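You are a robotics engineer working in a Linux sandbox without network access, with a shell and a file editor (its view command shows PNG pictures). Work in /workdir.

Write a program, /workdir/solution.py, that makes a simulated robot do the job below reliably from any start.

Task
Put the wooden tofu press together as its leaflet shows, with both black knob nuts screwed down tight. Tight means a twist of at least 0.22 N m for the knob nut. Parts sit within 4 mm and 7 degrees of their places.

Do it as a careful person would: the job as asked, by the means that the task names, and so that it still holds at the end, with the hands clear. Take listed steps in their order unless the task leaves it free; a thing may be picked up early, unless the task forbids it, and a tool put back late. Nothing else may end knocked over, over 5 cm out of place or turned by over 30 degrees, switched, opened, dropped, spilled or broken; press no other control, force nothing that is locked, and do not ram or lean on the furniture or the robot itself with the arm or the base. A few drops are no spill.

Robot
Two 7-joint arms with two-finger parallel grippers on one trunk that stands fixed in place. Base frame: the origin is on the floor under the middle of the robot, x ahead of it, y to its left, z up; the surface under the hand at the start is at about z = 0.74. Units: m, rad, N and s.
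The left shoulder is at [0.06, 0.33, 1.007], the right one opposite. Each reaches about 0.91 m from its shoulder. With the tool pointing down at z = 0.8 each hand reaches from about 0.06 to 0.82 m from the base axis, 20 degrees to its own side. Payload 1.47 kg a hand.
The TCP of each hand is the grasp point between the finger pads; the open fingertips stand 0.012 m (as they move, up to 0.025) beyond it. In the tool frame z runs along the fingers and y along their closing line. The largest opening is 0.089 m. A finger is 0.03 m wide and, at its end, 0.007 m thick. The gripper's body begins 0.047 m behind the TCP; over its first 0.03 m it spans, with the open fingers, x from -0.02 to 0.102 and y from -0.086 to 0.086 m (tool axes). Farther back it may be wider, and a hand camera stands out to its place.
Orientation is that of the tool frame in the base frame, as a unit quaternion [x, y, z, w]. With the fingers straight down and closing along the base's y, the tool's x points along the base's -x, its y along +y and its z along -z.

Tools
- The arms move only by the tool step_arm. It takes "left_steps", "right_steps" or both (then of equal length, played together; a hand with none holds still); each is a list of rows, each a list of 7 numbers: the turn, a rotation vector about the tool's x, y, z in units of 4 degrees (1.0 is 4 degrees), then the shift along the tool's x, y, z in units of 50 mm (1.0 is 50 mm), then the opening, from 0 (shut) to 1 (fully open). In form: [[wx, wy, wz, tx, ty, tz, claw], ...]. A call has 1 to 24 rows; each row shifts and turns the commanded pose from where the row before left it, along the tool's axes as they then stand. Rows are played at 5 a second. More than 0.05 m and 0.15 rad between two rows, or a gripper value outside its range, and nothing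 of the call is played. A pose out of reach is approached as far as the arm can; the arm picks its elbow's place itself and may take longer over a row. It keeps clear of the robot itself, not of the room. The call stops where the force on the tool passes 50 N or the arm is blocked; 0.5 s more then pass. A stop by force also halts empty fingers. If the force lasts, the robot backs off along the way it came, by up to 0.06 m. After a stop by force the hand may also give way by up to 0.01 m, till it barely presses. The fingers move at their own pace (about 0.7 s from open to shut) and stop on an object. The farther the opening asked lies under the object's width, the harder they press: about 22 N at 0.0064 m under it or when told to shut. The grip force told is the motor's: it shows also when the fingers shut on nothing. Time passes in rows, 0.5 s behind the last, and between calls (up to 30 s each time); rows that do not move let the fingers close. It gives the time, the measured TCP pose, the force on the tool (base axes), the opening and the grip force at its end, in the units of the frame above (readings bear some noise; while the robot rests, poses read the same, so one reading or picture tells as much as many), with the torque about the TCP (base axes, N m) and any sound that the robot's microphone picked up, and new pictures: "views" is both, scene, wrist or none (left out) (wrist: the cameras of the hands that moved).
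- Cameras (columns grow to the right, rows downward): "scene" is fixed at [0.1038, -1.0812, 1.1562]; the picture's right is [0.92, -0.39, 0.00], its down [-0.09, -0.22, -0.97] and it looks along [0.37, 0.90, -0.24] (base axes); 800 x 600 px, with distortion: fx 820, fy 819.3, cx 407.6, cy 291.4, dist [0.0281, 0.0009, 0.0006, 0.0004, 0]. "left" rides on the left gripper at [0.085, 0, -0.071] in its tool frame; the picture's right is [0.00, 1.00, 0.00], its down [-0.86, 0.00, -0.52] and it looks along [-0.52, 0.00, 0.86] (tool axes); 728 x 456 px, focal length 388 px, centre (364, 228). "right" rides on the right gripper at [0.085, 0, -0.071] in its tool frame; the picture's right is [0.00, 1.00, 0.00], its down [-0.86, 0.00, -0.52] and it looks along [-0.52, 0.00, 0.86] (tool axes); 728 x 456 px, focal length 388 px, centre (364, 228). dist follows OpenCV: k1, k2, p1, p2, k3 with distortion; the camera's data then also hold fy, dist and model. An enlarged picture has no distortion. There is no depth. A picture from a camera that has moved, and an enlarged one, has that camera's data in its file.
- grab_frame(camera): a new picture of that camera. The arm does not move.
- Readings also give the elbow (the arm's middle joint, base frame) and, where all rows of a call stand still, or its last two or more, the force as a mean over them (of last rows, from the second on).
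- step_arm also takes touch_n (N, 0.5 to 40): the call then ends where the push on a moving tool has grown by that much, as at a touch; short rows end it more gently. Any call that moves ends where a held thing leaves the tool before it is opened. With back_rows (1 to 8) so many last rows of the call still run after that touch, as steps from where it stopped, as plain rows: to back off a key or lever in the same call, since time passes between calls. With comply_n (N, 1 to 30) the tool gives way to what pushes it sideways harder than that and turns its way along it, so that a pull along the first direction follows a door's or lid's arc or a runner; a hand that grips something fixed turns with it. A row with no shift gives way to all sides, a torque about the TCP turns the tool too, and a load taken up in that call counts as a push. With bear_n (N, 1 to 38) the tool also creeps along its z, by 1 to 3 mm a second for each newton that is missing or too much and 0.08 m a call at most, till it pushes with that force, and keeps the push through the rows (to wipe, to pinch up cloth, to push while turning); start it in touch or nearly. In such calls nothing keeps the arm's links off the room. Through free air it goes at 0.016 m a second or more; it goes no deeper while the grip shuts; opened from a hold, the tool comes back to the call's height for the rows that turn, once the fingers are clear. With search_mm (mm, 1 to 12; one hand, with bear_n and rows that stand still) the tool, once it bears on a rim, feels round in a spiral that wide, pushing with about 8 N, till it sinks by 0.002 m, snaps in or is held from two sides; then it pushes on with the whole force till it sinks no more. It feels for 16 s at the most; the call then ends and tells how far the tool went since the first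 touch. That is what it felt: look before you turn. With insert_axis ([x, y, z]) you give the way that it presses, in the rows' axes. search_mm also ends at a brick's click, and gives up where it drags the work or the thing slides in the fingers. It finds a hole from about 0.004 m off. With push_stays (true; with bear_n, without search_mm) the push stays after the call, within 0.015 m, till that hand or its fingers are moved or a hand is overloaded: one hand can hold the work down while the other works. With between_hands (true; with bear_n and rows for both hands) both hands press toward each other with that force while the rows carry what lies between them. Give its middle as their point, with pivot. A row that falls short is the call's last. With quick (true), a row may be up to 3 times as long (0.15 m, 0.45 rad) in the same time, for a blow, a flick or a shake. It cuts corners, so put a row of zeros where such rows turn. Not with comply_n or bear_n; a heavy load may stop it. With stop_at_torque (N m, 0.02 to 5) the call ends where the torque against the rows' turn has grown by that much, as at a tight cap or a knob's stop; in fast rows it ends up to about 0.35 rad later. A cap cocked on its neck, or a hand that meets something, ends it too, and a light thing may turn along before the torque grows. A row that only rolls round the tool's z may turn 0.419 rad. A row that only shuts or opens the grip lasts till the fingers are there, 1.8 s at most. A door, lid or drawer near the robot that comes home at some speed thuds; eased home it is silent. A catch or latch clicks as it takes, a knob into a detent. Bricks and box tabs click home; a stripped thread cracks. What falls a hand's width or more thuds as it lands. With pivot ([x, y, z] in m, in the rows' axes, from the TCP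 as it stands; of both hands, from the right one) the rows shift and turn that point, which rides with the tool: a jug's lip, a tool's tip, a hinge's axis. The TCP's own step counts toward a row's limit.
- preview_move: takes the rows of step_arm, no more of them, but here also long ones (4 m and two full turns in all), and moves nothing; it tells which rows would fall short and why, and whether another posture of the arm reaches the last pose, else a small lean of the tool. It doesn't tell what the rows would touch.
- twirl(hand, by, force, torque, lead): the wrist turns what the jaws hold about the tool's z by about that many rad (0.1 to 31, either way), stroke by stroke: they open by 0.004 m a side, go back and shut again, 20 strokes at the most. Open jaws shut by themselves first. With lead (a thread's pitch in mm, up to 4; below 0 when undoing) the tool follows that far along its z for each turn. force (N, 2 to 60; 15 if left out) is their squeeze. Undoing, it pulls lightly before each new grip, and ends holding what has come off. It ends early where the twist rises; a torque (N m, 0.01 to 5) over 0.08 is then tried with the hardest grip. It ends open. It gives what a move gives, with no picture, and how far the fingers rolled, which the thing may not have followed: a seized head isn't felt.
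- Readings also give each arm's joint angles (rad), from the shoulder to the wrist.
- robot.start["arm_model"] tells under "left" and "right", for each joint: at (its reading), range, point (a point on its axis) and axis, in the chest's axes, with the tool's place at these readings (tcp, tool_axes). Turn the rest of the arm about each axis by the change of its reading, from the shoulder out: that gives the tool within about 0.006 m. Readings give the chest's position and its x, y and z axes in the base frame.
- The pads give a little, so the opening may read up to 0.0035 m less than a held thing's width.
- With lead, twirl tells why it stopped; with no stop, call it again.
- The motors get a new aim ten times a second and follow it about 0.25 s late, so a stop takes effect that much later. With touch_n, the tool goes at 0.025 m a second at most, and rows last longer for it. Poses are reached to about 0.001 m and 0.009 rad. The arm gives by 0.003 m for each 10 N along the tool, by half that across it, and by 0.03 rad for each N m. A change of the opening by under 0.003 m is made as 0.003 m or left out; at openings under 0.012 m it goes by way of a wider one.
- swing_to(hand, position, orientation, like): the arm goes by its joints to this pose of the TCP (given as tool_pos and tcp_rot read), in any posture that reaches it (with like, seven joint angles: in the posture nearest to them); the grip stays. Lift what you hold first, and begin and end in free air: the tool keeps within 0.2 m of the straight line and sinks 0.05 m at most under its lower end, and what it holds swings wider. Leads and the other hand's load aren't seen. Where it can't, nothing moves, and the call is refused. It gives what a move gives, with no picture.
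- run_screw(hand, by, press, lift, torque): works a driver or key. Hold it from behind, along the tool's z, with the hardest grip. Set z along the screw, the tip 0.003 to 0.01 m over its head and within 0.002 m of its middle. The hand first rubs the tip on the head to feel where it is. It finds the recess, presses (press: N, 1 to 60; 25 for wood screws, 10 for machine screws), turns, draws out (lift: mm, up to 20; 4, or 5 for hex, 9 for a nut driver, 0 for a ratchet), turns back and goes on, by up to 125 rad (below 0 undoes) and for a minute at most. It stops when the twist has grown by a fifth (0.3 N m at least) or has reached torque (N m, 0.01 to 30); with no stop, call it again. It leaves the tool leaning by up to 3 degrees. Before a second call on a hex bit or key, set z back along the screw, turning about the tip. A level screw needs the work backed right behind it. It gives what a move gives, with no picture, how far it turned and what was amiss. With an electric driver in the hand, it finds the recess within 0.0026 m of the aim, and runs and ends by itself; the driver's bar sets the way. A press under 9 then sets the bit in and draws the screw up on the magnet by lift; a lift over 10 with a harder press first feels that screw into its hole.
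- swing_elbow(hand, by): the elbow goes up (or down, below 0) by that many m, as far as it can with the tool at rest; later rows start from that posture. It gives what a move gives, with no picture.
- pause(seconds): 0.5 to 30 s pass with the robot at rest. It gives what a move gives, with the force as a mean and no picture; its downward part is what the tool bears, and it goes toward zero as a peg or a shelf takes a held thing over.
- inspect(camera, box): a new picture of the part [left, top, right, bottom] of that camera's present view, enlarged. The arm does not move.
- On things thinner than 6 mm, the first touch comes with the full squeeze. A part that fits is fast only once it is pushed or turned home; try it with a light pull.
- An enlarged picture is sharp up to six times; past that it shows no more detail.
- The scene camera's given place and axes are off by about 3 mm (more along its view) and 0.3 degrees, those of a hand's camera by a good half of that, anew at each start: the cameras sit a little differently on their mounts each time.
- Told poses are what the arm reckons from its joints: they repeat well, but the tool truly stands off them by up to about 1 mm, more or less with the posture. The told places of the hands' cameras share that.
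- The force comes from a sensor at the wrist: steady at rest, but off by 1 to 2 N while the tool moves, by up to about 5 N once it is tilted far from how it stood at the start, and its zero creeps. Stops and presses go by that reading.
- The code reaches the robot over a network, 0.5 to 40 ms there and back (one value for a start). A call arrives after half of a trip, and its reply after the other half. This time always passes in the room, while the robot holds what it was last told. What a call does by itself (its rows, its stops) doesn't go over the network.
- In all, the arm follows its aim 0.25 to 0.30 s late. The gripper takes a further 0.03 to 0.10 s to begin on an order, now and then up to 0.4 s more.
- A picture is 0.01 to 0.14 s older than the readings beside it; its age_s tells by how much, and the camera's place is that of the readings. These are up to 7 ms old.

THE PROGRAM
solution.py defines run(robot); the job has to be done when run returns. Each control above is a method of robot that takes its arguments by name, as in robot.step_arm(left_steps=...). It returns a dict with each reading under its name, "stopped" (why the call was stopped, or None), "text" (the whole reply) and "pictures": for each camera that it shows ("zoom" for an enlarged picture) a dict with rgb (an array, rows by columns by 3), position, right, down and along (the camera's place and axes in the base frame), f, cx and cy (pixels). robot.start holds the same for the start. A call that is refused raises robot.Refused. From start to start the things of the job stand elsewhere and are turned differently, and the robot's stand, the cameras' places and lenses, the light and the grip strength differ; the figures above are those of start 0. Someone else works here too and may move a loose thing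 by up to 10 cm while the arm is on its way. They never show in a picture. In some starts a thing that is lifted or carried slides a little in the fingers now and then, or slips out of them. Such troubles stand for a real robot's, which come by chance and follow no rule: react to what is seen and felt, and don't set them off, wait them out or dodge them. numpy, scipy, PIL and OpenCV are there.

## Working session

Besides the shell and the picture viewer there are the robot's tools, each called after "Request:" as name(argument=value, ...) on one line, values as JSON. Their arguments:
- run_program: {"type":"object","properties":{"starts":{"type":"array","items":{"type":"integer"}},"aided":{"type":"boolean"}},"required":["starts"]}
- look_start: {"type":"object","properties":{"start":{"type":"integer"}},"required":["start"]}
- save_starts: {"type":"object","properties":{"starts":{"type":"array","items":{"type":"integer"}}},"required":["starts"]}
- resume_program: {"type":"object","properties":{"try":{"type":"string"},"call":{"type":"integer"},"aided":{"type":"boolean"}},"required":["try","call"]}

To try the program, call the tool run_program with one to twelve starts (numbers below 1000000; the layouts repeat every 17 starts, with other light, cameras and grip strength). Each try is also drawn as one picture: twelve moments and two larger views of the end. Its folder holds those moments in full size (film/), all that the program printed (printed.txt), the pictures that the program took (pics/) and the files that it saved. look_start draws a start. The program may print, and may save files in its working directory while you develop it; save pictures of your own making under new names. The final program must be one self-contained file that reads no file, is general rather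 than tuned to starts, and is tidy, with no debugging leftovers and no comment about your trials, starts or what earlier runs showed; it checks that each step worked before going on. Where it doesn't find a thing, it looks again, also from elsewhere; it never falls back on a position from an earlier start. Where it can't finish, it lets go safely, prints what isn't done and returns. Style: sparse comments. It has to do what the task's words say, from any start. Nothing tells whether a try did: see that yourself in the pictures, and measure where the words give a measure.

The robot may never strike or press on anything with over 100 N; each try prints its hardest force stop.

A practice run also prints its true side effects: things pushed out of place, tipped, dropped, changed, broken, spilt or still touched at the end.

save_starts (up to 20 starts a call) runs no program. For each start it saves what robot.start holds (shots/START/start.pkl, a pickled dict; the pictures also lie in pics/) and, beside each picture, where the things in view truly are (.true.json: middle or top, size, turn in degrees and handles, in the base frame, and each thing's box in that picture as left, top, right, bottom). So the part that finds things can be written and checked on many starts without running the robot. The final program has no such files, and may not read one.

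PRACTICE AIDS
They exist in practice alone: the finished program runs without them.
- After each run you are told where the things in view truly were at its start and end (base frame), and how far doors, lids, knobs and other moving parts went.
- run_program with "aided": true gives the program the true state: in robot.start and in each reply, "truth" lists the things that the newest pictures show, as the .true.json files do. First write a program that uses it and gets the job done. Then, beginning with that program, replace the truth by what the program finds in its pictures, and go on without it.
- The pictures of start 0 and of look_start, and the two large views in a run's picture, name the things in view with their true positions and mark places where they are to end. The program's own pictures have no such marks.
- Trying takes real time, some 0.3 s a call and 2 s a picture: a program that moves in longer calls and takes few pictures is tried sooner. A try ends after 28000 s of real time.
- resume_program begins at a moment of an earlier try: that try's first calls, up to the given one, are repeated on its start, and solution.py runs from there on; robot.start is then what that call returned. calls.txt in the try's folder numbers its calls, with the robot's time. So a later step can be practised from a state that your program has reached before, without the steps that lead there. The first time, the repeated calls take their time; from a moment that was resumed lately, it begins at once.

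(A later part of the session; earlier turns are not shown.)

```bash
cd /workdir; cat src/h_job.py
```

```text
# ---------------------------------------------------------------- the job

FINDING_ORDER = (BAR, DRAIN, SIDE, END, LID, SLEEVE, BLOCK, NUT)
OUTLOOKS = (((0.52, 0.24), (0.78, 0.24)), ((0.46, 0.13), (0.72, 0.33)), ((0.48, 0.35), (0.74, 0.13)))
ATTEMPTS, FAIR_COST = 14, 30


class Job:
    def __init__(self, robot):
        self.robot, self.hands = robot, [Hand(robot, side) for side in ('left', 'right')]
        self.scene, self.avoided, self.outlooks = Scene(), [], itertools.cycle(OUTLOOKS)
        self.surveyed, self.lost = False, []

    # moving about and looking

    def travel(self, hand, goal, opening=None):
        for other in self.hands:
            if other is not hand and not other.parked:
                self.park(other)
        hand.parked = False
        up, across, down = best_way(hand, goal, opening, self.scene.heights(hand.load))
        hand.follow(up, 3)
        hand.straighten()
        hand.opening = opening or hand.opening
        hand.follow(across, 3)
        hand.follow(down, 2, **({'touch_n': GUARD} if goal[2, 3] < TABLE + 0.25 else {}))

    def park(self, hand):
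        hand.parked = True
        self.travel(hand, hand.facing(np.array([0.34, 0.54 * hand.outward, TABLE]), 0.46))
        hand.parked = True

    def look_at(self, point, earlier=()):
        """A close picture of the point, from another side than the earlier pictures."""
        heights, options = self.scene.heights(), []
        for hand, distance, tilt, roll in itertools.product(self.hands, (0.24, 0.3), (0, 15, 30, 45), (0, -1, 1, -2, 2)):
            T = hand.facing(point, distance, tilt * DEG, roll)
            eye = apply(T, MOUNT[:3, 3])
            hidden = any(shape.hides(apply(inv(S), eye), apply(inv(S), [point + 0.03 * unit(eye - point)]), 0)[0]
                         for shape, S in self.scene.shapes())
            cost = (0.3 * hand.strain(T) + 3 * heights.cost(apply(T, hand_shape(WIDEST, WIDEST).skin)) + 10 * distance
                    + 8 * (1 - unit(eye - point)[2]) + 0.5 * hand.parked + 3 * hidden
                    + sum(3 * np.exp(-np.square(norm(eye - view.camera[:3, 3]) / 0.08)) for view in earlier))
            options.append((cost, hand, T))
        cost, hand, T = min(options, key=lambda option: option[0])
        if cost == np.inf:
            raise Trouble('no place to look from')
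        self.travel(hand, T, WIDEST)
        return hand.look()

    def look_round(self, point, count, earlier=()):
        views = list(earlier)
        for _ in range(count):
            views.append(self.look_at(point, views))
        return views

    def overview(self):
        views, places = [], next(self.outlooks)
        for hand in self.hands:
            for x, y in places:
                self.travel(hand, hand.facing(np.array([x, 0.03 + y * hand.outward, TABLE]), 0.42, 31 * DEG), WIDEST)
                views.append(hand.look())
        return views

    def survey(self):
        for hand in self.hands:
            hand.go(hand.within_reach(shifted(hand.T, max(1.06 - hand.T[2, 3], 0) * Z)))
        views = self.overview()
        for hand in self.hands:
            hand.table_tint = table_tint([view for view in views if view.hand is hand])
        scene = self.scene = Scene()
        scene.base = Thing(BASE, scene.candidates(BASE, views)[0][1])
        scene.things.append(scene.base)
        for hand in self.hands[::-1]:
            for roll in (-135, -45, 45, 135):
                poses = [hand.facing(apply(scene.base.T, 0.02 * Z), 0.31, tilt * DEG, roll * DEG)
                         for tilt in range(0, 45, 5)]
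                self.travel(hand, min(poses, key=hand.strain))
                views.append(hand.look())
            scene.base.T = calibrate(hand, views[-4:], scene.base.T)
        scene.find_leaflet(views)
        for _ in range(2):
            for kind in FINDING_ORDER:
                self.find_laid_out(kind, views)
            if all(len(scene.of(kind)) == kind.count for kind in STEPS):
                break
            views += self.overview()
        scene.find_holders(views)
        scene.map_table(views)
        self.surveyed = True

    def find_laid_out(self, kind, views):
        scene = self.scene
        for merit, T in scene.candidates(kind, views) if len(scene.of(kind)) < kind.count else ():
            thing = Thing(kind, T)
            if len(scene.of(kind)) == kind.count or scene.collides(thing, T):
                continue
            if FAINT < merit < SURE:
                views.append(self.look_at(thing.middle))
                merit, thing.T = scene.refined(thing, views[-1:], T)
            if merit > LIKELY:
                scene.things.append(thing)

    def find_again(self, kind, views, last):
        """Looks for a part that may lie anyhow, where the pictures suggest it and where it was last."""
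        scene, visited, best = self.scene, [], (0.0, None)
        spots = scene.spots(kind, views) + [(0.4, np.r_[point[:2], TABLE + 0.02]) for point in last]
        self.note('spots', kind.name, *[(round(float(s), 2), *(p * 1e3).round().tolist()) for s, p in spots])
        for _, spot in sorted(spots, key=first, reverse=True):
            if best[0] > CERTAIN or len(visited) > 3 or any(norm((spot - other)[:2]) < 0.06 for other in visited):
                continue
            visited.append(spot)
            close = self.look_round(spot, 3)
            merit, T = scene.locate(kind, close, spot)
            self.note('located', kind, merit, T)
            if merit > FAINT and (merit < CERTAIN or norm(apply(T, kind.middle) - spot) > 0.06):
                spot = apply(T, kind.middle)
                merit, T = scene.locate(kind, self.look_round(spot, 2, close), spot)
                self.note('located', kind, merit, T)
            best = max(best, (merit, T), key=first)
        if best[0] < SURE - 0.05:
            return False
        scene.things.append(Thing(kind, best[1], found=True))
        scene.things[-1].seat = scene.seat_of(kind, best[1])
        return True

    def refresh(self):
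        """Looks over the whole table again."""
        scene = self.scene
        self.lost += [thing for thing in scene.things if thing.lost]
        scene.things = [thing for thing in scene.things if not thing.lost]
        views = self.overview()
        try:
            scene.follow_press(views)
        except Trouble:
            self.find_press(views)
        for thing in [thing for thing in scene.things if thing.seat is None and thing is not scene.base]:
            merit, T = scene.refined(thing, views, thing.T)
            if merit < SURE:
                merit, T = scene.refined(thing, [self.look_at(thing.middle)], thing.T)
                self.note('doubt', thing.kind.name, merit)
            if merit < LIKELY:
                scene.things.remove(thing)
                self.lost.append(thing)
        scene.find_holders(views)
        for kind in STEPS:
            last = [thing.middle for thing in self.lost if thing.kind is kind][-kind.count:]
            while len(scene.of(kind)) < kind.count and self.find_again(kind, views, last):
                pass

    def find_press(self, views):
        scene = self.scene
        T = Scene().candidates(BASE, views)[0][1]
        scene.move_base(min((T @ twin for twin in BASE.twins), key=lambda T: apart(T, scene.base.T)[1]))
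        scene.follow_press(self.look_round(scene.base.middle, 2))

    # taking and placing

    def take(self, thing, plan):
        scene, hand, grip, name = self.scene, plan.hand, plan.grip, thing.kind.name
        grasp = leaned(plan.start @ grip.T, plan.lean)
        self.travel(hand, hand.within_reach(shifted(grasp, 2 * LIFT * plan.way)), grip.gap)
        merit, T = scene.refined(thing, [hand.look()], plan.start)
        there = merit > LIKELY and np.less(apart(T, plan.start), (8 * MM, 8 * DEG)).all()
        if not there and not thing.found:
            thing.lost = True
            raise Lost(f'the {name} is not where it was seen')
        thing.T, thing.found = T if there else plan.start, False
        grasp = leaned(thing.T @ grip.T, plan.lean)
        hand.go(shifted(grasp, LIFT * plan.way))
        if hand.feel(grasp[:3, 3] - hand.T[:3, 3], step=3 * MM) and apart(hand.T, grasp)[0] > 3 * MM:
            thing.lost = True
            raise Trouble(f'the fingers met something above the {name}')
        if not hand.close_on(grip.width):
            thing.lost = True
            hand.open(grip.gap)
            raise Trouble(f'the fingers did not close on the {name}')
        held = inv(hand.T) @ thing.T
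        slid = (apply(held, thing.kind.middle) - apply(inv(grip.T), thing.kind.middle)) * (1, 0, 1)
        hand.load, hand.grip, thing.seat = thing, grip._replace(T=inv(shifted(inv(grip.T), slid))), None
        self.note('gripped', hand, slid)
        hand.play(between(hand.T, shifted(hand.T, LIFT * way_up(grasp)), 8 * MM))

    def held_pose(self, hand, views):
        """Where the load sits in the hand. It can only have slid and turned between the pads."""
        shape, taken, views = hand.load.kind.shape, inv(hand.grip.T), [view.from_tool() for view in views]
        across = np.abs(taken[1, :3]) > 0.7
        loose = np.r_[np.where(across, MM, 6 * MM), np.where(across, 0.1, 0.008)]
        fits = [fit(shape, taken, views, (), loose, reaches, 3) for reaches in ((), (4, 2))]
        fits.append(fit(shape, taken, views, (), loose, (), 3, shifted(taken, -4 * MM * hand.T[2, :3])))
        best = max(fits, key=lambda found: found.score)
        if best.score < 0.8:
            slips = itertools.product(np.arange(-2, 3) * 0.008, [0], np.arange(4) * 0.008, [0], np.arange(-11, 12) * 0.15, [0])
            rough = sorted((fit(shape, nudge(slip) @ taken, views[:1], (), loose) for slip in slips), key=weight)
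            best = max([best] + [fit(shape, found.T, views, (), loose, (2,), 3) for found in rough[-6:]], key=weight)
        self.note('held', hand, fits, best, taken)
        if best.score > LIKELY and np.less(apart(best.T, taken), (0.015, 0.2)).all():
            return best.T
        hand.grip = hand.grip._replace(T=inv(best.T if best.score > LIKELY else taken))
        raise Trouble(f'the {hand.load.kind.name} sits askew in the fingers')

    def seat_seen(self, view, kind, place):
        """The place on the base as this picture shows it."""
        scene = self.scene
        base = scene.follow_press([view])
        if kind is not BLOCK:
            return base @ place
        lid = scene.of(LID)[0]
        T = base @ inv(scene.base.T) @ lid.T
        peg = scene.fit(lid, [view], T, (2 * MM, 2 * MM, MM, 0.005, 0.005, 0.02), scan=2)
        return shifted(base @ place, apply(peg.T, 0.05 * Z) - apply(T, 0.05 * Z))

    def aim(self, hand, place, offset, attempt):
        """Brings the load just over its place. Gives how it sits in the hand, and that place."""
        scene, thing, kind = self.scene, hand.load, hand.load.kind
        over = shifted(scene.base.T @ place @ hand.grip.T, (kind.mouth + HOVER) * Z)
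        heights, skin = scene.heights(thing), hand.skin()
        asides = [hand.within_reach(shifted(over, 9 * MM * (x * over[:3, 0] + y * over[:3, 1]) * (1, 1, 0) + z * Z))
                  for z in (8 * MM, 20 * MM) for x in (-1, 1) for y in (-1, 1)]
        self.travel(hand, sorted(asides, key=lambda T: heights.cost(apply(T, skin)))[attempt % 2])
        view = hand.look()
        earlier = [view, *hand.close_ups(view)]
        for look in range(4):
            view = hand.look() if look else view
            held = self.held_pose(hand, earlier + [view] * look) if look < 2 else held
            thing.T = hand.T @ held
            seat = self.seat_seen(view, kind, place)
            if kind.folds > 2:
                seat = swung(seat, seat[:3, 3], Z * spin_of(thing.T[:3, :3] @ seat[:3, :3].T))
            goal = shifted(seat, (kind.mouth + HOVER) * seat[:3, 2] * np.sign(seat[2, 2]) + offset)
            miss = norm((apply(goal, kind.shape.skin) - apply(thing.T, kind.shape.skin))[:, :2], axis=1).max()
            self.note('miss', miss * 1e3)
            if miss > 0.6 * MM:
                hand.go(goal @ inv(held))
            if look and miss < 1.5 * MM:
                break
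        return held, seat

    def lower(self, hand, held, seat):
        """Lowers the load, gently where it meets the press. Gives None once it is in, else where it landed."""
        kind, free = hand.load.kind, (hand.force, hand.torque)

        def left():
            return apply(hand.T @ held, kind.middle)[2] - apply(seat, kind.middle)[2]

        def sink(to, force, step):
            return left() > to and hand.feel((to - left()) * Z, force, step)

        def seated():
            return left() < max(2.5 * MM, 0.25 * kind.mouth)

        stopped = sink(kind.mouth + 3 * MM, 4, 2.5 * MM) or sink(kind.mouth - 3.5 * MM, 2.5, 0.6 * MM)
        self.note('mouth', left() * 1e3, stopped)
        if stopped and not seated():
            hand.play([shifted(hand.T, -2 * MM * Z)] * 4)
            force, torque = hand.force - free[0], hand.torque - free[1]
            below = (apply(hand.T @ held, kind.shape.skin)[:, 2].min() - hand.T[2, 3]) * Z
            lever = np.cross(Z, torque - np.cross(below, force)) / max(force[2], 1)
            landed = apply(inv(hand.T @ held), hand.T[:3, 3] + lever + below)
            allowed = min(0.25 / (norm(lever) + 1e-6), 7) - force[2]
            self.note('landed', left() * 1e3, force, landed * 1e3, allowed)
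            if force[2] > 1.5 and allowed < 1 or sink(kind.mouth - 3.5 * MM, max(allowed, 2.5), 0.5 * MM):
                return None if seated() else landed
        if not sink(3 * MM, 6, 3 * MM) or not sink(3 * MM, 10, MM):
            sink(-3.5 * MM, 4, MM)
        self.note('down', left() * 1e3)
        return None if seated() else np.zeros(3)

    def insert(self, hand, place):
        """Lowers the load into its place on the base and lets go."""
        thing, kind, offset = hand.load, hand.load.kind, np.zeros(3)
        for attempt in range(7):
            held, seat = self.aim(hand, place, offset, attempt)
            hover = hand.T
            landed = self.lower(hand, held, seat)
            if landed is None:
                hand.release()
                thing.T = self.scene.base.T @ place
                return
            missed = (apply(hand.T @ held, kind.middle) - apply(seat, kind.middle)) * (1, 1, 0)
            rim = np.sign(landed) * (np.abs(landed) > kind.rim) * (1, 1, 0)
            if rim.any():
                offset = (offset + missed) / 2 - seat[:3, :3] @ rim * 1.1 * MM
            else:
                offset = seat[:3, :3] @ turn(Z * (attempt * 2.4)) @ Y * 1.2 * MM * (attempt > 0)
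            self.note('retry', offset * 1e3)
            hand.go(shifted(hand.T, (hover[2, 3] - hand.T[2, 3]) * Z))
        raise Trouble(f'the {kind.name} does not go in')

    def sits(self, thing, views):
        """Whether the pictures show a part that was put in where it belongs."""
        scene = self.scene
        try:
            base = scene.follow_press(views)
        except Trouble:
            return False
        change = base @ inv(scene.base.T)
        found = scene.fit(thing, views, change @ thing.T, SEATED, scan=3)
        self.note('seated', thing, found, change @ thing.T)
        return found.score > LIKELY and scene.seat_of(thing.kind, inv(change) @ found.T) == thing.seat

    def press_down(self, hand):
        """Pushes with shut fingers on both ends of a cross bar that has stuck on the rods."""
        for x in (-60, 60):
            over = apply(self.scene.base.T, np.array([x, 0, BAR_TOP]) * MM) + LIFT * Z
            self.travel(hand, hand.within_reach(shifted(hand.T, over - apply(hand.T, finger_tip(0) * Z))), MM)
            hand.feel(-LIFT * Z, 7)

    def put_down(self, hand, goal):
        """Stands the load on the table."""
        thing = hand.load
        self.travel(hand, hand.within_reach(shifted(goal @ hand.grip.T, LIFT * Z)))
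        view = hand.look()
        with suppress(Trouble):
            hand.grip = hand.grip._replace(T=inv(self.held_pose(hand, [view, *hand.close_ups(view)])))
        hand.go(shifted(goal @ hand.grip.T, HOVER * Z))
        hand.feel(-2 * HOVER * Z, 2.5, MM)
        self.note('stood', lowest(thing.kind, hand.T @ inv(hand.grip.T)) * 1e3 - 740)
        hand.release()
        thing.T = fallen(thing.kind, goal)

    def put_away(self, hand):
        """Frees the hand by standing its load on a free place."""
        thing, grip, kind = hand.load, hand.grip, hand.load.kind
        heights, skin = self.scene.heights(thing), hand_shape(grip.width, grip.gap).skin
        for rests in ([np.eye(4)], kind.tipped, [squared(kind, hand.T @ inv(grip.T), np.pi)]):
            goals = self.scene.stop_overs(thing, [rest @ twin for rest in rests for twin in kind.twins[:4]])
            costs = [hand.strain(T @ grip.T) + heights.cost(apply(T @ grip.T, skin)) for T in goals]
            if min(costs, default=np.inf) < np.inf:
                return self.put_down(hand, goals[np.argmin(costs)])
        raise Trouble(f'no free place for the {kind.name}')

    def plan(self, thing, T, stages, bound):
        """The first move of a chain that takes the thing from T through one pose of each stage."""
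        kind, goals, heights = thing.kind, stages[0], self.scene.heights(thing)
        rise = LIFT if stages[1:] else kind.mouth + HOVER
        for _ in range(3):
            plan = best_plan(kind, T, goals, rise, heights, self.hands, self.avoided, bound)
            if plan is None or not stages[1:] or self.plan(thing, fallen(kind, plan.goal), stages[1:], bound):
                return plan
            goals = [G for G in goals if np.greater(apart(G, plan.goal), (0.1, 40 * DEG)).any()]
        return None

    def detour(self, thing, seats):
        """The first move for a part that no one grip takes to a seat."""
        kind = thing.kind
        upright, tipped, as_is = (self.scene.stop_overs(thing, rests) for rests in
                                  ([np.eye(4)], kind.tipped, [squared(kind, thing.T, np.pi)]))
        chains = [[upright], [tipped], [tipped, upright], [as_is], [as_is, upright], [as_is, tipped],
                  [as_is, tipped, upright]]
        for bound, chain in itertools.product((FAIR_COST, np.inf), chains):
            plan = self.plan(thing, thing.T, chain + [seats], bound)
            if plan:
                return plan
        thing.lost = True
        raise Trouble(f'the {kind.name} lies where neither hand can take it')

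    def install(self, kind):
        """Puts one part of that kind in, or stands it where it can be gripped better."""
        scene = self.scene
        twins = [about(Z, angle) for angle in range(0, 360, 15)] if kind is NUT else kind.twins
        seats = {k: [scene.base.T @ seat @ twin for twin in twins] for k, seat in scene.free_seats(kind).items()}
        plans = {(thing, k): self.plan(thing, thing.T, [seats[k]], FAIR_COST)
                 for thing in scene.of(kind) if thing.seat is None for k in seats}
        if not plans:
            raise Trouble(f'one {kind.name} is missing')
        costs = {pair: plan.cost if plan else FAIR_COST for pair, plan in plans.items()}
        totals = {(thing, k): sum(costs[other, j] for other, j in costs if (other is thing) == (j == k))
                  for thing, k in costs}
        thing, k = min(costs, key=lambda pair: (not pair[0].found, totals[pair], costs[pair]))
        plan = plans[thing, k] or self.detour(thing, sum(seats.values(), []))
        self.note('plan', thing, k if plans[thing, k] else 'aside', plan)
        hand, place = plan.hand, inv(scene.base.T) @ plan.goal
        try:
            self.take(thing, plan)
            if not plans[thing, k]:
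                return self.put_down(hand, plan.goal)
            self.insert(hand, place)
        except Trouble as trouble:
            if not isinstance(trouble, Lost):
                self.avoided.append((hand, (plan.goal if hand.load else plan.start) @ plan.grip.T))
            raise
        thing.seat = k
        if self.sits(thing, [hand.look()]):
            return
        if kind is BAR:
            self.press_down(hand)
        if not self.sits(thing, self.look_round(thing.middle, 2)):
            thing.seat, thing.lost = None, True
            raise Lost(f'the {kind.name} does not sit in its place')

    # screwing down

    def tighten(self, nut):
        scene = self.scene
        scene.follow_press([self.look_at(apply(scene.base.T, 0.04 * Z))])
        wrench = Wrench(nut.T, scene.base.T[2, 3] + BAR_TOP * MM, scene.heights(nut), self.hands)
        hand, turned = wrench.hand, 0
        self.note('strokes', hand.side, np.arccos(-wrench.grip.T[2, 2]) / DEG, wrench.low / DEG, wrench.high / DEG)
        self.travel(hand, shifted(wrench.at(wrench.high), LIFT * Z), wrench.grip.gap)
        for stroke in range(70):
            view = hand.look()
            seen = max((scene.fit(nut, [view], wrench.T @ about(Z, angle), (3 * MM, 3 * MM, MM, 0.005, 0.005, 0.1), scan=2)
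                        for angle in ((0,) if stroke else (0, 20, 40))), key=lambda found: found.score)
            self.note('nut', seen, wrench.T, turned)
            if seen.score < LIKELY or turned > 10 * 2 * np.pi:
                break
            wrench.T = flat_pose(*seen.T[:2, 3], yaw_of(seen.T), seen.T[2, 3])
            nut.T = flat_pose(*nut.T[:2, 3], yaw_of(seen.T), seen.T[2, 3])
            start = wrench.high + 0.1 - (wrench.high + 0.1 - yaw_of(wrench.T)) % (SIXTH / 2)
            if not stroke:
                hand.go(shifted(wrench.at(start), LIFT * Z))
                if hand.feel(-LIFT * Z) and apart(hand.T, wrench.at(start))[0] > 3 * MM:
                    break
            wrench.swing(start)
            twist, slipped = wrench.stroke()
            self.note('stroke', twist, slipped, wrench)
            turned += start - wrench.angle
            if twist > (TIGHT_ENOUGH if slipped else TIGHT):
                nut.tight = wrench.T[2, 3] < wrench.bottom + 3 * MM
                break
            wrench.swing(wrench.high)
        hand.rise(LIFT)
        if not nut.tight:
            if not self.sits(nut, self.look_round(nut.middle, 2)):
                nut.seat, nut.lost = None, True
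            raise Trouble('the knob nut did not get tight')

    # the whole job

    def assemble(self):
        scene = self.scene
        for kind in STEPS:
            for _ in range(4 * kind.count):
                if len(scene.seated(kind)) < kind.count:
                    self.install(kind)
            if len(scene.seated(kind)) < kind.count:
                raise Trouble(f'the {kind.name} is not in yet')
        for nut in scene.of(NUT):
            if not nut.tight:
                self.tighten(nut)

    def free_hands(self):
        for hand in self.hands:
            if hand.load:
                try:
                    hand.rise(LIFT)
                    self.put_away(hand)
                except Trouble:
                    if hand.load:
                        hand.load.lost = True
                        hand.feel(-0.3 * Z, 3)
                        hand.release()
            if hand.T[2, 3] < TABLE + 0.2:
                hand.open(max(hand.opening, hand.gap + 2 * PLAY))
                hand.rise(TABLE + 0.2 - hand.T[2, 3])

    def work(self):
        for attempt in range(ATTEMPTS):
            try:
                if self.surveyed:
                    self.refresh()
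                else:
                    self.survey()
                self.assemble()
                break
            except (Trouble, self.robot.Refused) as trouble:
                print(f'Trouble: {trouble}')
                with suppress(Trouble):
                    self.free_hands()
        for hand in self.hands:
            with suppress(Trouble):
                self.park(hand)
        self.report()

    def report(self):
        scene = self.scene
        left = [f'{kind.count - len(scene.seated(kind))} {kind.name} to put in' for kind in STEPS
                if len(scene.seated(kind)) < kind.count]
        loose = NUT.count - sum(nut.tight for nut in scene.of(NUT))
        if loose:
            left.append(f'{loose} knob nut to tighten')
        print('Not done: ' + ', '.join(left) if left else 'The press is together and both knob nuts are tight.')

    def note(self, *args):
        pass


def run(robot):
    Job(robot).work()
```

```bash
cd /workdir; cat src/d_find.py src/e_hand.py
```

```text
# ---------------------------------------------------------------- searching the table

class Grid:
    """A patch of the table, seen from straight above: rows along x, columns along y."""

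    def __init__(self, x0, x1, y0, y1, step=2 * MM):
        self.corner, self.step = np.array([x0, y0]), step
        self.size = (int((x1 - x0) / step), int((y1 - y0) / step))

    def points(self, z):
        xy = np.moveaxis(np.indices(self.size), 0, -1) * self.step + self.corner
        return np.dstack([xy, np.full(self.size, z)])

    def cells(self, points):
        cells = np.rint((points[..., :2] - self.corner) / self.step).astype(int)
        return np.clip(cells[..., 0], 0, self.size[0] - 1), np.clip(cells[..., 1], 0, self.size[1] - 1)

    def fill(self, cells, points, value):
        outline = np.rint((points[:, 1::-1] - self.corner[::-1]) / self.step * 8).astype(np.int32)
        cv2.fillConvexPoly(cells, cv2.convexHull(outline), value, shift=3)

    def warp(self, view, z, others=(), grown=0):
        """The picture laid on the level z, and where it holds."""
        pixels, depth = view.project(self.points(z))
        image = view.blurred(0.5 * self.step * view.f / np.median(depth))[0]
        covered = cover(view, [(view.fingers, view.tool)], 14 * view.f / 388) | cover(view, others, grown)
        covered[:2], covered[-2:], covered[:, :2], covered[:, -2:] = 1, 1, 1, 1
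        return sample(image, pixels), (sample(covered, pixels) == 0) & (depth > 0.02)


def cover(view, shapes, grown):
    mask = np.zeros(view.rgb.shape[:2], np.uint8)
    for shape, T in shapes:
        for corners in shape.corners:
            outline = cv2.convexHull(view.project(apply(T, corners))[0].clip(-9999, 9999).astype(np.int32))
            cv2.fillConvexPoly(mask, outline, 1)
            cv2.polylines(mask, [outline], True, 1, int(2 * grown) + 1)
    return mask


WORK = Grid(0.24, 1.0, -0.54, 0.62)


def tints(colours):
    r, g, b = np.moveaxis(colours, -1, 0)
    return np.stack([r - b, g - (r + b) / 2, (r + g + b) / 3], -1)


def table_tint(views):
    """The table's colour in one camera: the commonest near-grey on its top."""
    patch = Grid(0.38, 0.76, -0.33, 0.42, 0.01)
    seen = np.vstack([tints(image[valid]) for image, valid in (patch.warp(v, TABLE) for v in views)])
    seen = seen[np.abs(seen[:, 0]) < 0.2]
    return np.median(seen[norm(seen[:, :2] - np.median(seen[:, :2], 0), axis=1) < 0.05], 0)


def likeness(tint, colour):
    widths = (0.17, 0.05, 0.45) if colour[0] > 0.1 else (0.09, 0.05, 0.4)
    return bell((tint - colour) / widths).astype(np.float32)


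def top_points(shape, T):
    """Points on the shape's upper skin that lie clear of its edges."""
    eye = apply(inv(T), T[:3, 3] + 2 * Z)
    points = shape.skin[~shape.hides(eye, shape.skin + 0.5 * MM * unit(eye), 0.2 * MM)]
    clear = norm(points[:, None] - shape.edges(eye)[0][None], axis=2).min(1) > 1.2 * MM
    return apply(T, points[clear])


def colour_match(kind, T, views, others):
    found, top = [0.0], top_points(kind.shape, T)
    for view in views:
        points = top[view.shows(top, [(kind.shape, T), *others])]
        if len(points) > 0.3 * len(top):
            tint = tints(sample(view.blurred(1)[0], view.project(points)[0][None])[0]) - view.hand.table_tint
            found.append(likeness(tint, kind.colour).mean())
    return float(np.mean(sorted(found)[len(found) // 2:]))


def bare_round(shape, T, views, others):
    """The share of the shape's surroundings that is bare table, a green holder or one of the others."""
    found = [0.0]
    for view in views:
        scale = view.f / view.project(T[:3, 3])[1]
        ring = cover(view, [(shape, T)], 8 * MM * scale) > cover(view, [(shape, T)], 3 * MM * scale)
        if ring.sum() > 200:
            ring &= cover(view, [(view.fingers, view.tool)], 3) == 0
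            red, green, _ = (tints(view.blurred(1)[0][ring]) - view.hand.table_tint).T
            bare = (np.abs(red) < 0.16) & (np.abs(green) < 0.05) | (red < 0.05) & (green > 0.05)
            found += list(np.where(cover(view, others, 3)[ring], 0.7, bare))
    return float(np.mean(found))


class Search:
    """Slides a shape's level edges over the pictures, laid on the heights of those edges."""

    def __init__(self, views, grid, others=()):
        self.views, self.grid, self.others, self.levels = views, grid, others, {}
        self.padded = [fft.next_fast_len(n + 70) for n in grid.size]

    def level(self, z):
        key = round(z / (2 * MM))
        if key not in self.levels:
            edges, count, seen = 0, 0, []
            for view in self.views:
                image, valid = self.grid.warp(view, key * 2 * MM, self.others, 1)
                valid = ndimage.binary_erosion(valid)
                slope = np.gradient(image, axis=0) + 1j * np.gradient(image, axis=1)
                edges = edges + valid * np.square(slope).sum(2) / (np.square(np.abs(slope)).sum(2) + 0.06 ** 2)
                count = count + valid
                seen.append((tints(image) - view.hand.table_tint, valid))
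            count = count + 0.3
            self.levels[key] = fft.fft2((edges / count).astype(np.complex64), self.padded), seen, count
        return self.levels[key]

    def spectrum(self, points, values):
        plane = np.zeros(self.padded, np.complex64)
        at = points[:, :2] / self.grid.step
        low = np.floor(at).astype(int)
        for corner in itertools.product((0, 1), repeat=2):
            share = np.prod(1 - np.abs(at - low - corner), 1)
            np.add.at(plane, tuple(((low + corner) % self.padded).T), values * share)
        return np.conj(fft.fft2(plane))

    def best(self, kind, rest, yaws, count):
        """The likeliest poses among rest, turned by one of the yaws and slid along the table."""
        eye = apply(inv(rest), rest[:3, 3] + 2 * Z)
        points, tangents = kind.shape.edges(eye)
        shown = ~kind.shape.hides(eye, points, -0.05 * MM)
        points, tangents = apply(rest, points[shown]), tangents[shown] @ rest[:3, :3].T
        left = np.abs(tangents[:, 2]) < 0.3
        layers = []
        while left.any() and len(layers) < (1 if kind.colour else 3):
            near = (np.abs(points[:, 2, None] - points[:, 2]) < 2 * MM) & left
            layers.append(near[np.argmax(left * near.sum(1) * (1 + 20 * (points[:, 2] - rest[2, 3])))])
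            left &= ~layers[-1]
        levels = [self.level(points[layer, 2].mean()) for layer in layers]
        if kind.colour:
            face = top_points(kind.shape, rest)
            face = face[face[:, 2] > points[layers[0], 2].mean() - 3 * MM]
            _, seen, number = levels[0]
            colour = fft.fft2(sum(likeness(tint, kind.colour) * valid for tint, valid in seen) / number, self.padded)
        top, top_yaw = np.full(self.grid.size, -1.0), np.zeros(self.grid.size)
        for yaw in yaws:
            R = turn(Z * yaw)
            along = tangents @ R.T
            across = -np.square(along[:, 0] + 1j * along[:, 1]) / np.sum(layers)
            total = sum(level[0] * self.spectrum(points[k] @ R.T, across[k]) for level, k in zip(levels, layers))
            if kind.colour and len(face):
                total = total + 0.5 * colour * self.spectrum(face @ R.T, 1 / len(face))
            score = fft.ifft2(total).real[:self.grid.size[0], :self.grid.size[1]]
            top_yaw[score > top] = yaw
            top = np.maximum(top, score)
        peaks = np.argwhere(top == ndimage.maximum_filter(top, 9))
        peaks = peaks[np.argsort(-top[tuple(peaks.T)])[:count]]
        return [(top[i, j], flat_pose(*(self.grid.corner + self.grid.step * np.array([i, j])), top_yaw[i, j], 0) @ rest)
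                for i, j in peaks]


def yaw_range(kind, upright=True):
    size, whole = np.abs(kind.shape.points[:, :3 - upright]).max(), 2 * np.pi / (kind.folds if upright else 2)
    return np.linspace(0, whole, 1 if kind.round and upright else int(whole * size / (4 * MM)) + 2, endpoint=False)


class Evidence:
    """How well each place over a patch of the table agrees with a part's colour in the pictures."""

    def __init__(self, kind, views, grid, scene):
        self.kind, self.corner, self.step = kind, np.r_[grid.corner, TABLE - 2.5 * grid.step], grid.step
        levels = np.arange(self.corner[2], TABLE + 0.19, grid.step)
        points = (grid.points(0)[:, :, None] + np.outer(levels, Z)).reshape(grid.size[0], -1, 3)
        total = sum(sample(self.votes(view, scene), view.project(points)[0]) for view in views)
        score = (total[..., 0] / (total[..., 1] + 0.5)).reshape(*grid.size, -1)
        score[levels < scene.heights().top[MAP.cells(grid.points(0))][..., None] - 3 * MM] = -3
        self.score = np.pad(ndimage.gaussian_filter(score, 0.6)[1:-1, 1:-1, 1:-1], 1, constant_values=-3)

    def votes(self, view, scene):
        """For each pixel: how it speaks for the part, and how much it counts. Known things may hide the part."""
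        tint = (tints(view.blurred(1.4)[0]) - view.hand.table_tint).astype(np.float32)
        counts = (cover(view, [(view.fingers, view.tool), *scene.leaflet], 8) == 0) * 1.0
        counts *= scene.bare[MAP.cells(view.table_points())]
        counts[:2], counts[-2:], counts[:, :2], counts[:, -2:] = 0, 0, 0, 0
        other, hidden = np.full(counts.shape, 0.03), np.zeros(counts.shape, bool)
        for thing in scene.things:
            known = cover(view, [(thing.kind.shape, thing.T)], 2) > 0
            other[known] += 1.5 * likeness(tint[known], thing.kind.colour)
            hidden |= known
        grey = counts * ~hidden * bell(tint[..., :2] / 0.04) + 1e-3
        shade = cv2.blur(cv2.blur(np.dstack([grey * tint[..., 2], grey]), (101, 101)), (61, 61))
        tint[..., 2] -= shade[..., 0] / shade[..., 1]
        part = likeness(tint, self.kind.colour)
        other += 3 * bell(tint[..., :2] / (0.03, 0.02)) * bell(tint[..., 2:] / np.where(tint[..., 2:] > 0, 0.12, 0.25))
        vote = (part - other) / (part + other)
        counts[hidden] *= 0.4
        return np.dstack([counts * np.where(vote > 0, vote, np.where(hidden, 0.3, 1.5) * vote), counts]).astype(np.float32)

    def rate(self, poses):
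        """Mean agreement a little under the part's skin, for poses of its middle."""
        skin = self.kind.shape.skin - self.kind.middle
        points = spread(poses, skin[::len(skin) // 130 + 1] * (1 - 3 * MM / np.abs(skin).max(0)))
        cells = np.clip(np.rint((points - self.corner) / self.step).astype(int), 0, np.array(self.score.shape) - 1)
        return self.score[tuple(np.moveaxis(cells, -1, 0))].mean(1)

    def likely(self, count, distinct):
        """Scores and poses that differ by distinct (m, rad), the best first; found by climbing from chance poses."""
        chance, kind, n = np.random.default_rng(0), self.kind, 4000
        odds = np.maximum(self.score.ravel().astype(float), 0.01) ** 3
        cells = np.unravel_index(chance.choice(len(odds), n, p=odds / odds.sum()), self.score.shape)
        square = Rotation.create_group('O')[chance.integers(24, size=n)].as_matrix()
        slant = chance.normal(size=(n, 3)) * np.where(np.arange(n)[:, None] % 2, (0.4, 0.4, 0), 0)
        spins = Rotation.from_rotvec(np.outer(chance.uniform(0, 2 * np.pi, n), Z)) * Rotation.from_rotvec(slant)
        poses = np.tile(np.eye(4), (n, 1, 1))
        poses[:, :3, :3], poses[:, :3, 3] = spins.as_matrix() @ square, np.transpose(cells) * self.step + self.corner
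        scores = self.rate(poses)
        for k, size in enumerate(np.geomspace(1, 0.12, 150)):
            jumps = chance.normal(size=(len(poses), 6)) * size * (chance.random((len(poses), 6)) < 0.5)
            tried = poses.copy()
            tried[:, :3, :3] = Rotation.from_rotvec(0.3 * jumps[:, 3:]).as_matrix() @ poses[:, :3, :3]
            tried[:, :3, 3] += 12 * MM * jumps[:, :3]
            rated = self.rate(tried)
            poses[rated > scores], scores = tried[rated > scores], np.maximum(rated, scores)
            if k in (10, 25, 50):
                kept = np.argsort(-scores)[:len(poses) // 2]
                poses, scores = poses[kept], scores[kept]
        found = []
        for k in np.argsort(-scores):
            axes = slice(2, 3) if kind.folds > 2 else slice(0, 3)
            if len(found) < count and all(
                    norm(poses[k, :3, 3] - T[:3, 3]) > distinct[0]
                    or np.abs(poses[k, :3, :3].T @ T[:3, :3]).diagonal()[axes].min() < np.cos(distinct[1])
                    for _, T in found):
                found.append((scores[k], poses[k]))
        return [(score, T @ pose(-kind.middle)) for score, T in found]


# ---------------------------------------------------------------- the arms

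WIDEST, LIFT, GUARD = 0.0887, 32 * MM, 10
WRIST_BACK, WRIST_OFFSET, REACH, ROLL, STEEPEST = 0.2468, 0.076, 0.642, 2.7, 56 * DEG


class Hand:
    def __init__(self, robot, side):
        self.robot, self.side, start = robot, side, robot.start
        model = start['arm_model'][side]
        self.shoulder = np.array(start['chest position']) + np.array(model['point'][0]) @ np.array(start['chest axes'])
        self.outward = np.sign(model['point'][0][1])
        self.spin = np.sign(np.dot(model['axis'][6], model['tool_axes'][2]))
        self.camera_fix, self.bias, self.table_tint = np.eye(4), np.zeros(3), np.zeros(3)
        self.opening, self.load, self.grip, self.parked = WIDEST, None, None, True
        self.read(start)

    def read(self, reply):
        told = {key[len(self.side) + 1:]: value for key, value in reply.items() if key.startswith(self.side)}
        self.T = pose(told['tool_pos'] + self.bias, Rotation.from_quat(told['tcp_rot']).as_matrix())
        self.gap, self.joints = told['finger_gap'], told['joint angles']
        self.force, self.torque = np.array(told.get('mean force', told['force'])), np.array(told['ft_torque'])

    def wrist(self, T):
        """For tool poses: the wrist as seen from the shoulder, the way that it offsets the tool, and the roll."""
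        ahead, camera = T[..., :3, 2], T[..., :3, 0]
        back = T[..., :3, 3] - WRIST_BACK * ahead - self.shoulder
        out = unit(back * (1, 1, 0))
        out = unit(out - dot(out, ahead)[..., None] * ahead)
        return back - WRIST_OFFSET * out, out, np.arctan2(dot(np.cross(out, camera), ahead), dot(out, camera))

    def strain(self, T):
        """How awkward tool poses are for this arm; infinite where it can't take them."""
        wrist, _, roll = self.wrist(T)
        reach, tilt = norm(wrist, axis=-1), np.arccos(np.clip(-T[..., 2, 2], -1, 1))
        cost = (np.square(tilt / (30 * DEG)) + np.square(np.maximum(reach - 0.6, 0) / 0.028)
                + np.square(np.maximum(np.abs(roll) - 2, 0) / 0.5) + np.square(np.maximum(0.3 - reach, 0) / 0.05))
        across = np.maximum(-self.outward * T[..., 1, 3] - 0.1, 0)
        able = (reach < REACH) & (np.abs(roll) < ROLL) & (tilt < STEEPEST)
        return np.where(able, cost + np.square(across / 0.15), np.inf)

    def within_reach(self, T):
        wrist = self.wrist(T)[0]
        over = norm(wrist[:2]) - np.sqrt(max(REACH ** 2 - wrist[2] ** 2, 0.01))
        return shifted(T, -max(over, 0) * unit(wrist * (1, 1, 0)))

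    def crossing(self, goal, height, inward):
        """Level way from above the tool to above goal; the last joint never turns past its end."""
        joint = self.spin * self.joints[6]
        roll = joint + wrap(self.wrist(self.T)[2] - joint)
        spin = self.wrist(goal)[2] - roll
        shift, tip = goal[:3, 3] - self.T[:3, 3], goal[:3, 2] - self.T[:3, 2]
        n = int(max((norm(shift[:2]) + 2 * inward) / 0.015, (abs(spin) + norm(tip)) / 0.08)) + 2
        way = []
        for s in np.linspace(0, 1, n):
            T = np.eye(4)
            T[:3, 3] = (self.T[:3, 3] + s * shift) * (1, 1, 0) + height * Z - inward * min(1, 4 * s, 4 - 4 * s) * X
            T[:3, 2] = unit(self.T[:3, 2] + s * tip)
            T[:3, 0] = turn(T[:3, 2] * (roll + s * spin)) @ self.wrist(T)[1]
            T[:3, 1] = np.cross(T[:3, 2], T[:3, 0])
            way.append(self.within_reach(T))
        return way

    def skin(self, opening=None):
        """Points on the hand and its load, in the tool's axes, while the fingers go to that opening."""
        gaps = [round(gap, 2) for gap in (self.gap, opening or self.gap)]
        skin = hand_shape(min(gaps), max(gaps)).skin[::2]
        return np.vstack([skin, apply(inv(self.grip.T), self.load.kind.shape.skin[::2])]) if self.load else skin

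    def unload(self):
        thing, self.load = self.load, None
        thing.T = self.T @ inv(self.grip.T)
        return thing

    def play(self, poses, **options):
        """Leads the tool through the poses. Gives why it stopped, or None."""
        steps = [inv(A) @ B for A, B in zip([self.T, *poses], poses)]
        rows = [[*map(float, np.r_[turn_vector(S[:3, :3]) / (4 * DEG), S[:3, 3] / 0.05, self.opening / WIDEST])]
                for S in steps]
        for k in range(0, len(rows), 24):
            reply = self.robot.step_arm(**{self.side + '_steps': rows[k:k + 24]}, **options)
            self.read(reply)
            if self.load and self.gap < self.grip.width - 5 * MM:
                thing = self.unload()
                thing.lost = True
                raise Lost(f'the {thing.kind.name} slipped out of the fingers')
            if reply['stopped']:
                return reply['stopped']
        return None

    def follow(self, way, slack=1, **options):
        poses = [self.T]
        for T, after in zip(way, way[1:] + [None]):
            if after is None or np.greater(apart(poses[-1], after), (0.032, 0.11)).any():
                poses += between(poses[-1], T, 0.04, 0.13)
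        stopped = self.play(poses[1:], **options)
        if np.greater(apart(self.T, way[-1]), (slack * 5 * MM, slack * 2 * DEG)).any():
            raise Trouble(f'the {self.side} arm did not get through ({stopped})')

    def go(self, T):
        self.follow([T], touch_n=GUARD)

    def feel(self, by, force=5, step=2 * MM):
        """Shifts the tool slowly until it touches something. Gives whether it did."""
        return self.play(between(self.T, shifted(self.T, by), step), touch_n=force) is not None

    def open(self, opening):
        self.opening = float(np.clip(opening, 0, WIDEST))
        self.play([self.T])

    def close_on(self, width):
        """Squeezes as hard as the fingers can. Gives whether they hold something that wide."""
        self.open(width - 14 * MM)
        return -4 * MM < self.gap - width < 2.5 * MM

    def rise(self, by):
        self.play(between(self.T, self.within_reach(shifted(self.T, by * Z)), 8 * MM))

    def release(self):
        self.unload()
        self.open(self.grip.gap)
        self.rise(LIFT)

    def straighten(self):
        """Brings the elbow back into the upright plane through shoulder and wrist, with the tool at rest."""
        if abs(self.joints[2]) > 0.4:
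            with suppress(self.robot.Refused):
                self.read(self.robot.swing_elbow(hand=self.side, by=0.3))
        q = self.joints
        if abs(q[2]) > 0.4 and (abs(q[1]) * q[2] ** 2 < 0.1 or self.T[2, 3] > 1.03):
            wrist = self.wrist(self.T)[0]
            pitch = np.interp(norm(wrist), (0.35, 0.64), (-0.3, 0.6))
            with suppress(self.robot.Refused):
                self.read(self.robot.swing_to(
                    hand=self.side, position=(self.T[:3, 3] - self.bias).tolist(),
                    orientation=Rotation.from_matrix(self.T[:3, :3]).as_quat().tolist(),
                    like=[float(angle) for angle in (np.arctan2(wrist[1], wrist[0]), pitch, 0, q[3], 0, *q[5:])]))

    def rest(self, seconds=0.5):
        self.read(self.robot.pause(seconds=seconds))

    def look(self):
        self.rest()
        view = View(self.robot.grab_frame(camera=self.side)['pictures'][self.side], self)
        self.bias = self.bias + view.tool[:3, 3] - self.T[:3, 3]
        self.T = view.tool
        return view

    def close_ups(self, view):
        """Enlarged pictures of the strip between the fingers, where the view shows the load."""
        held = view.tool @ inv(self.grip.T)
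        rows = view.project(apply(held, visible_edges(view, self.load.kind.shape, held, ())[0]))[0][:, 1]
        tops = np.arange(max(rows.min(initial=HEIGHT) - 30, 0), rows.max(initial=0) + 10, HEIGHT // 3)
        boxes = [[WIDTH // 3, top, 2 * WIDTH // 3, top + HEIGHT // 3] for top in
                 sorted({int(min(top, HEIGHT - HEIGHT // 3)) for top in tops})]
        return [View(self.robot.inspect(camera=self.side, box=box)['pictures']['zoom'], self) for box in boxes]

    def facing(self, point, distance, tilt=0.0, roll=0.0):
        """The tool's pose that has the point a little above the middle of the picture, clear of the fingers."""
        out = point - self.shoulder
        R = turn(Z * np.arctan2(out[1], out[0])) @ turn(-Y * tilt) @ np.diag([1.0, -1, -1]) @ turn(Z * roll)
        return pose(point - R @ apply(MOUNT, distance * unit(np.array([0, -0.15, 1]))), R)
```

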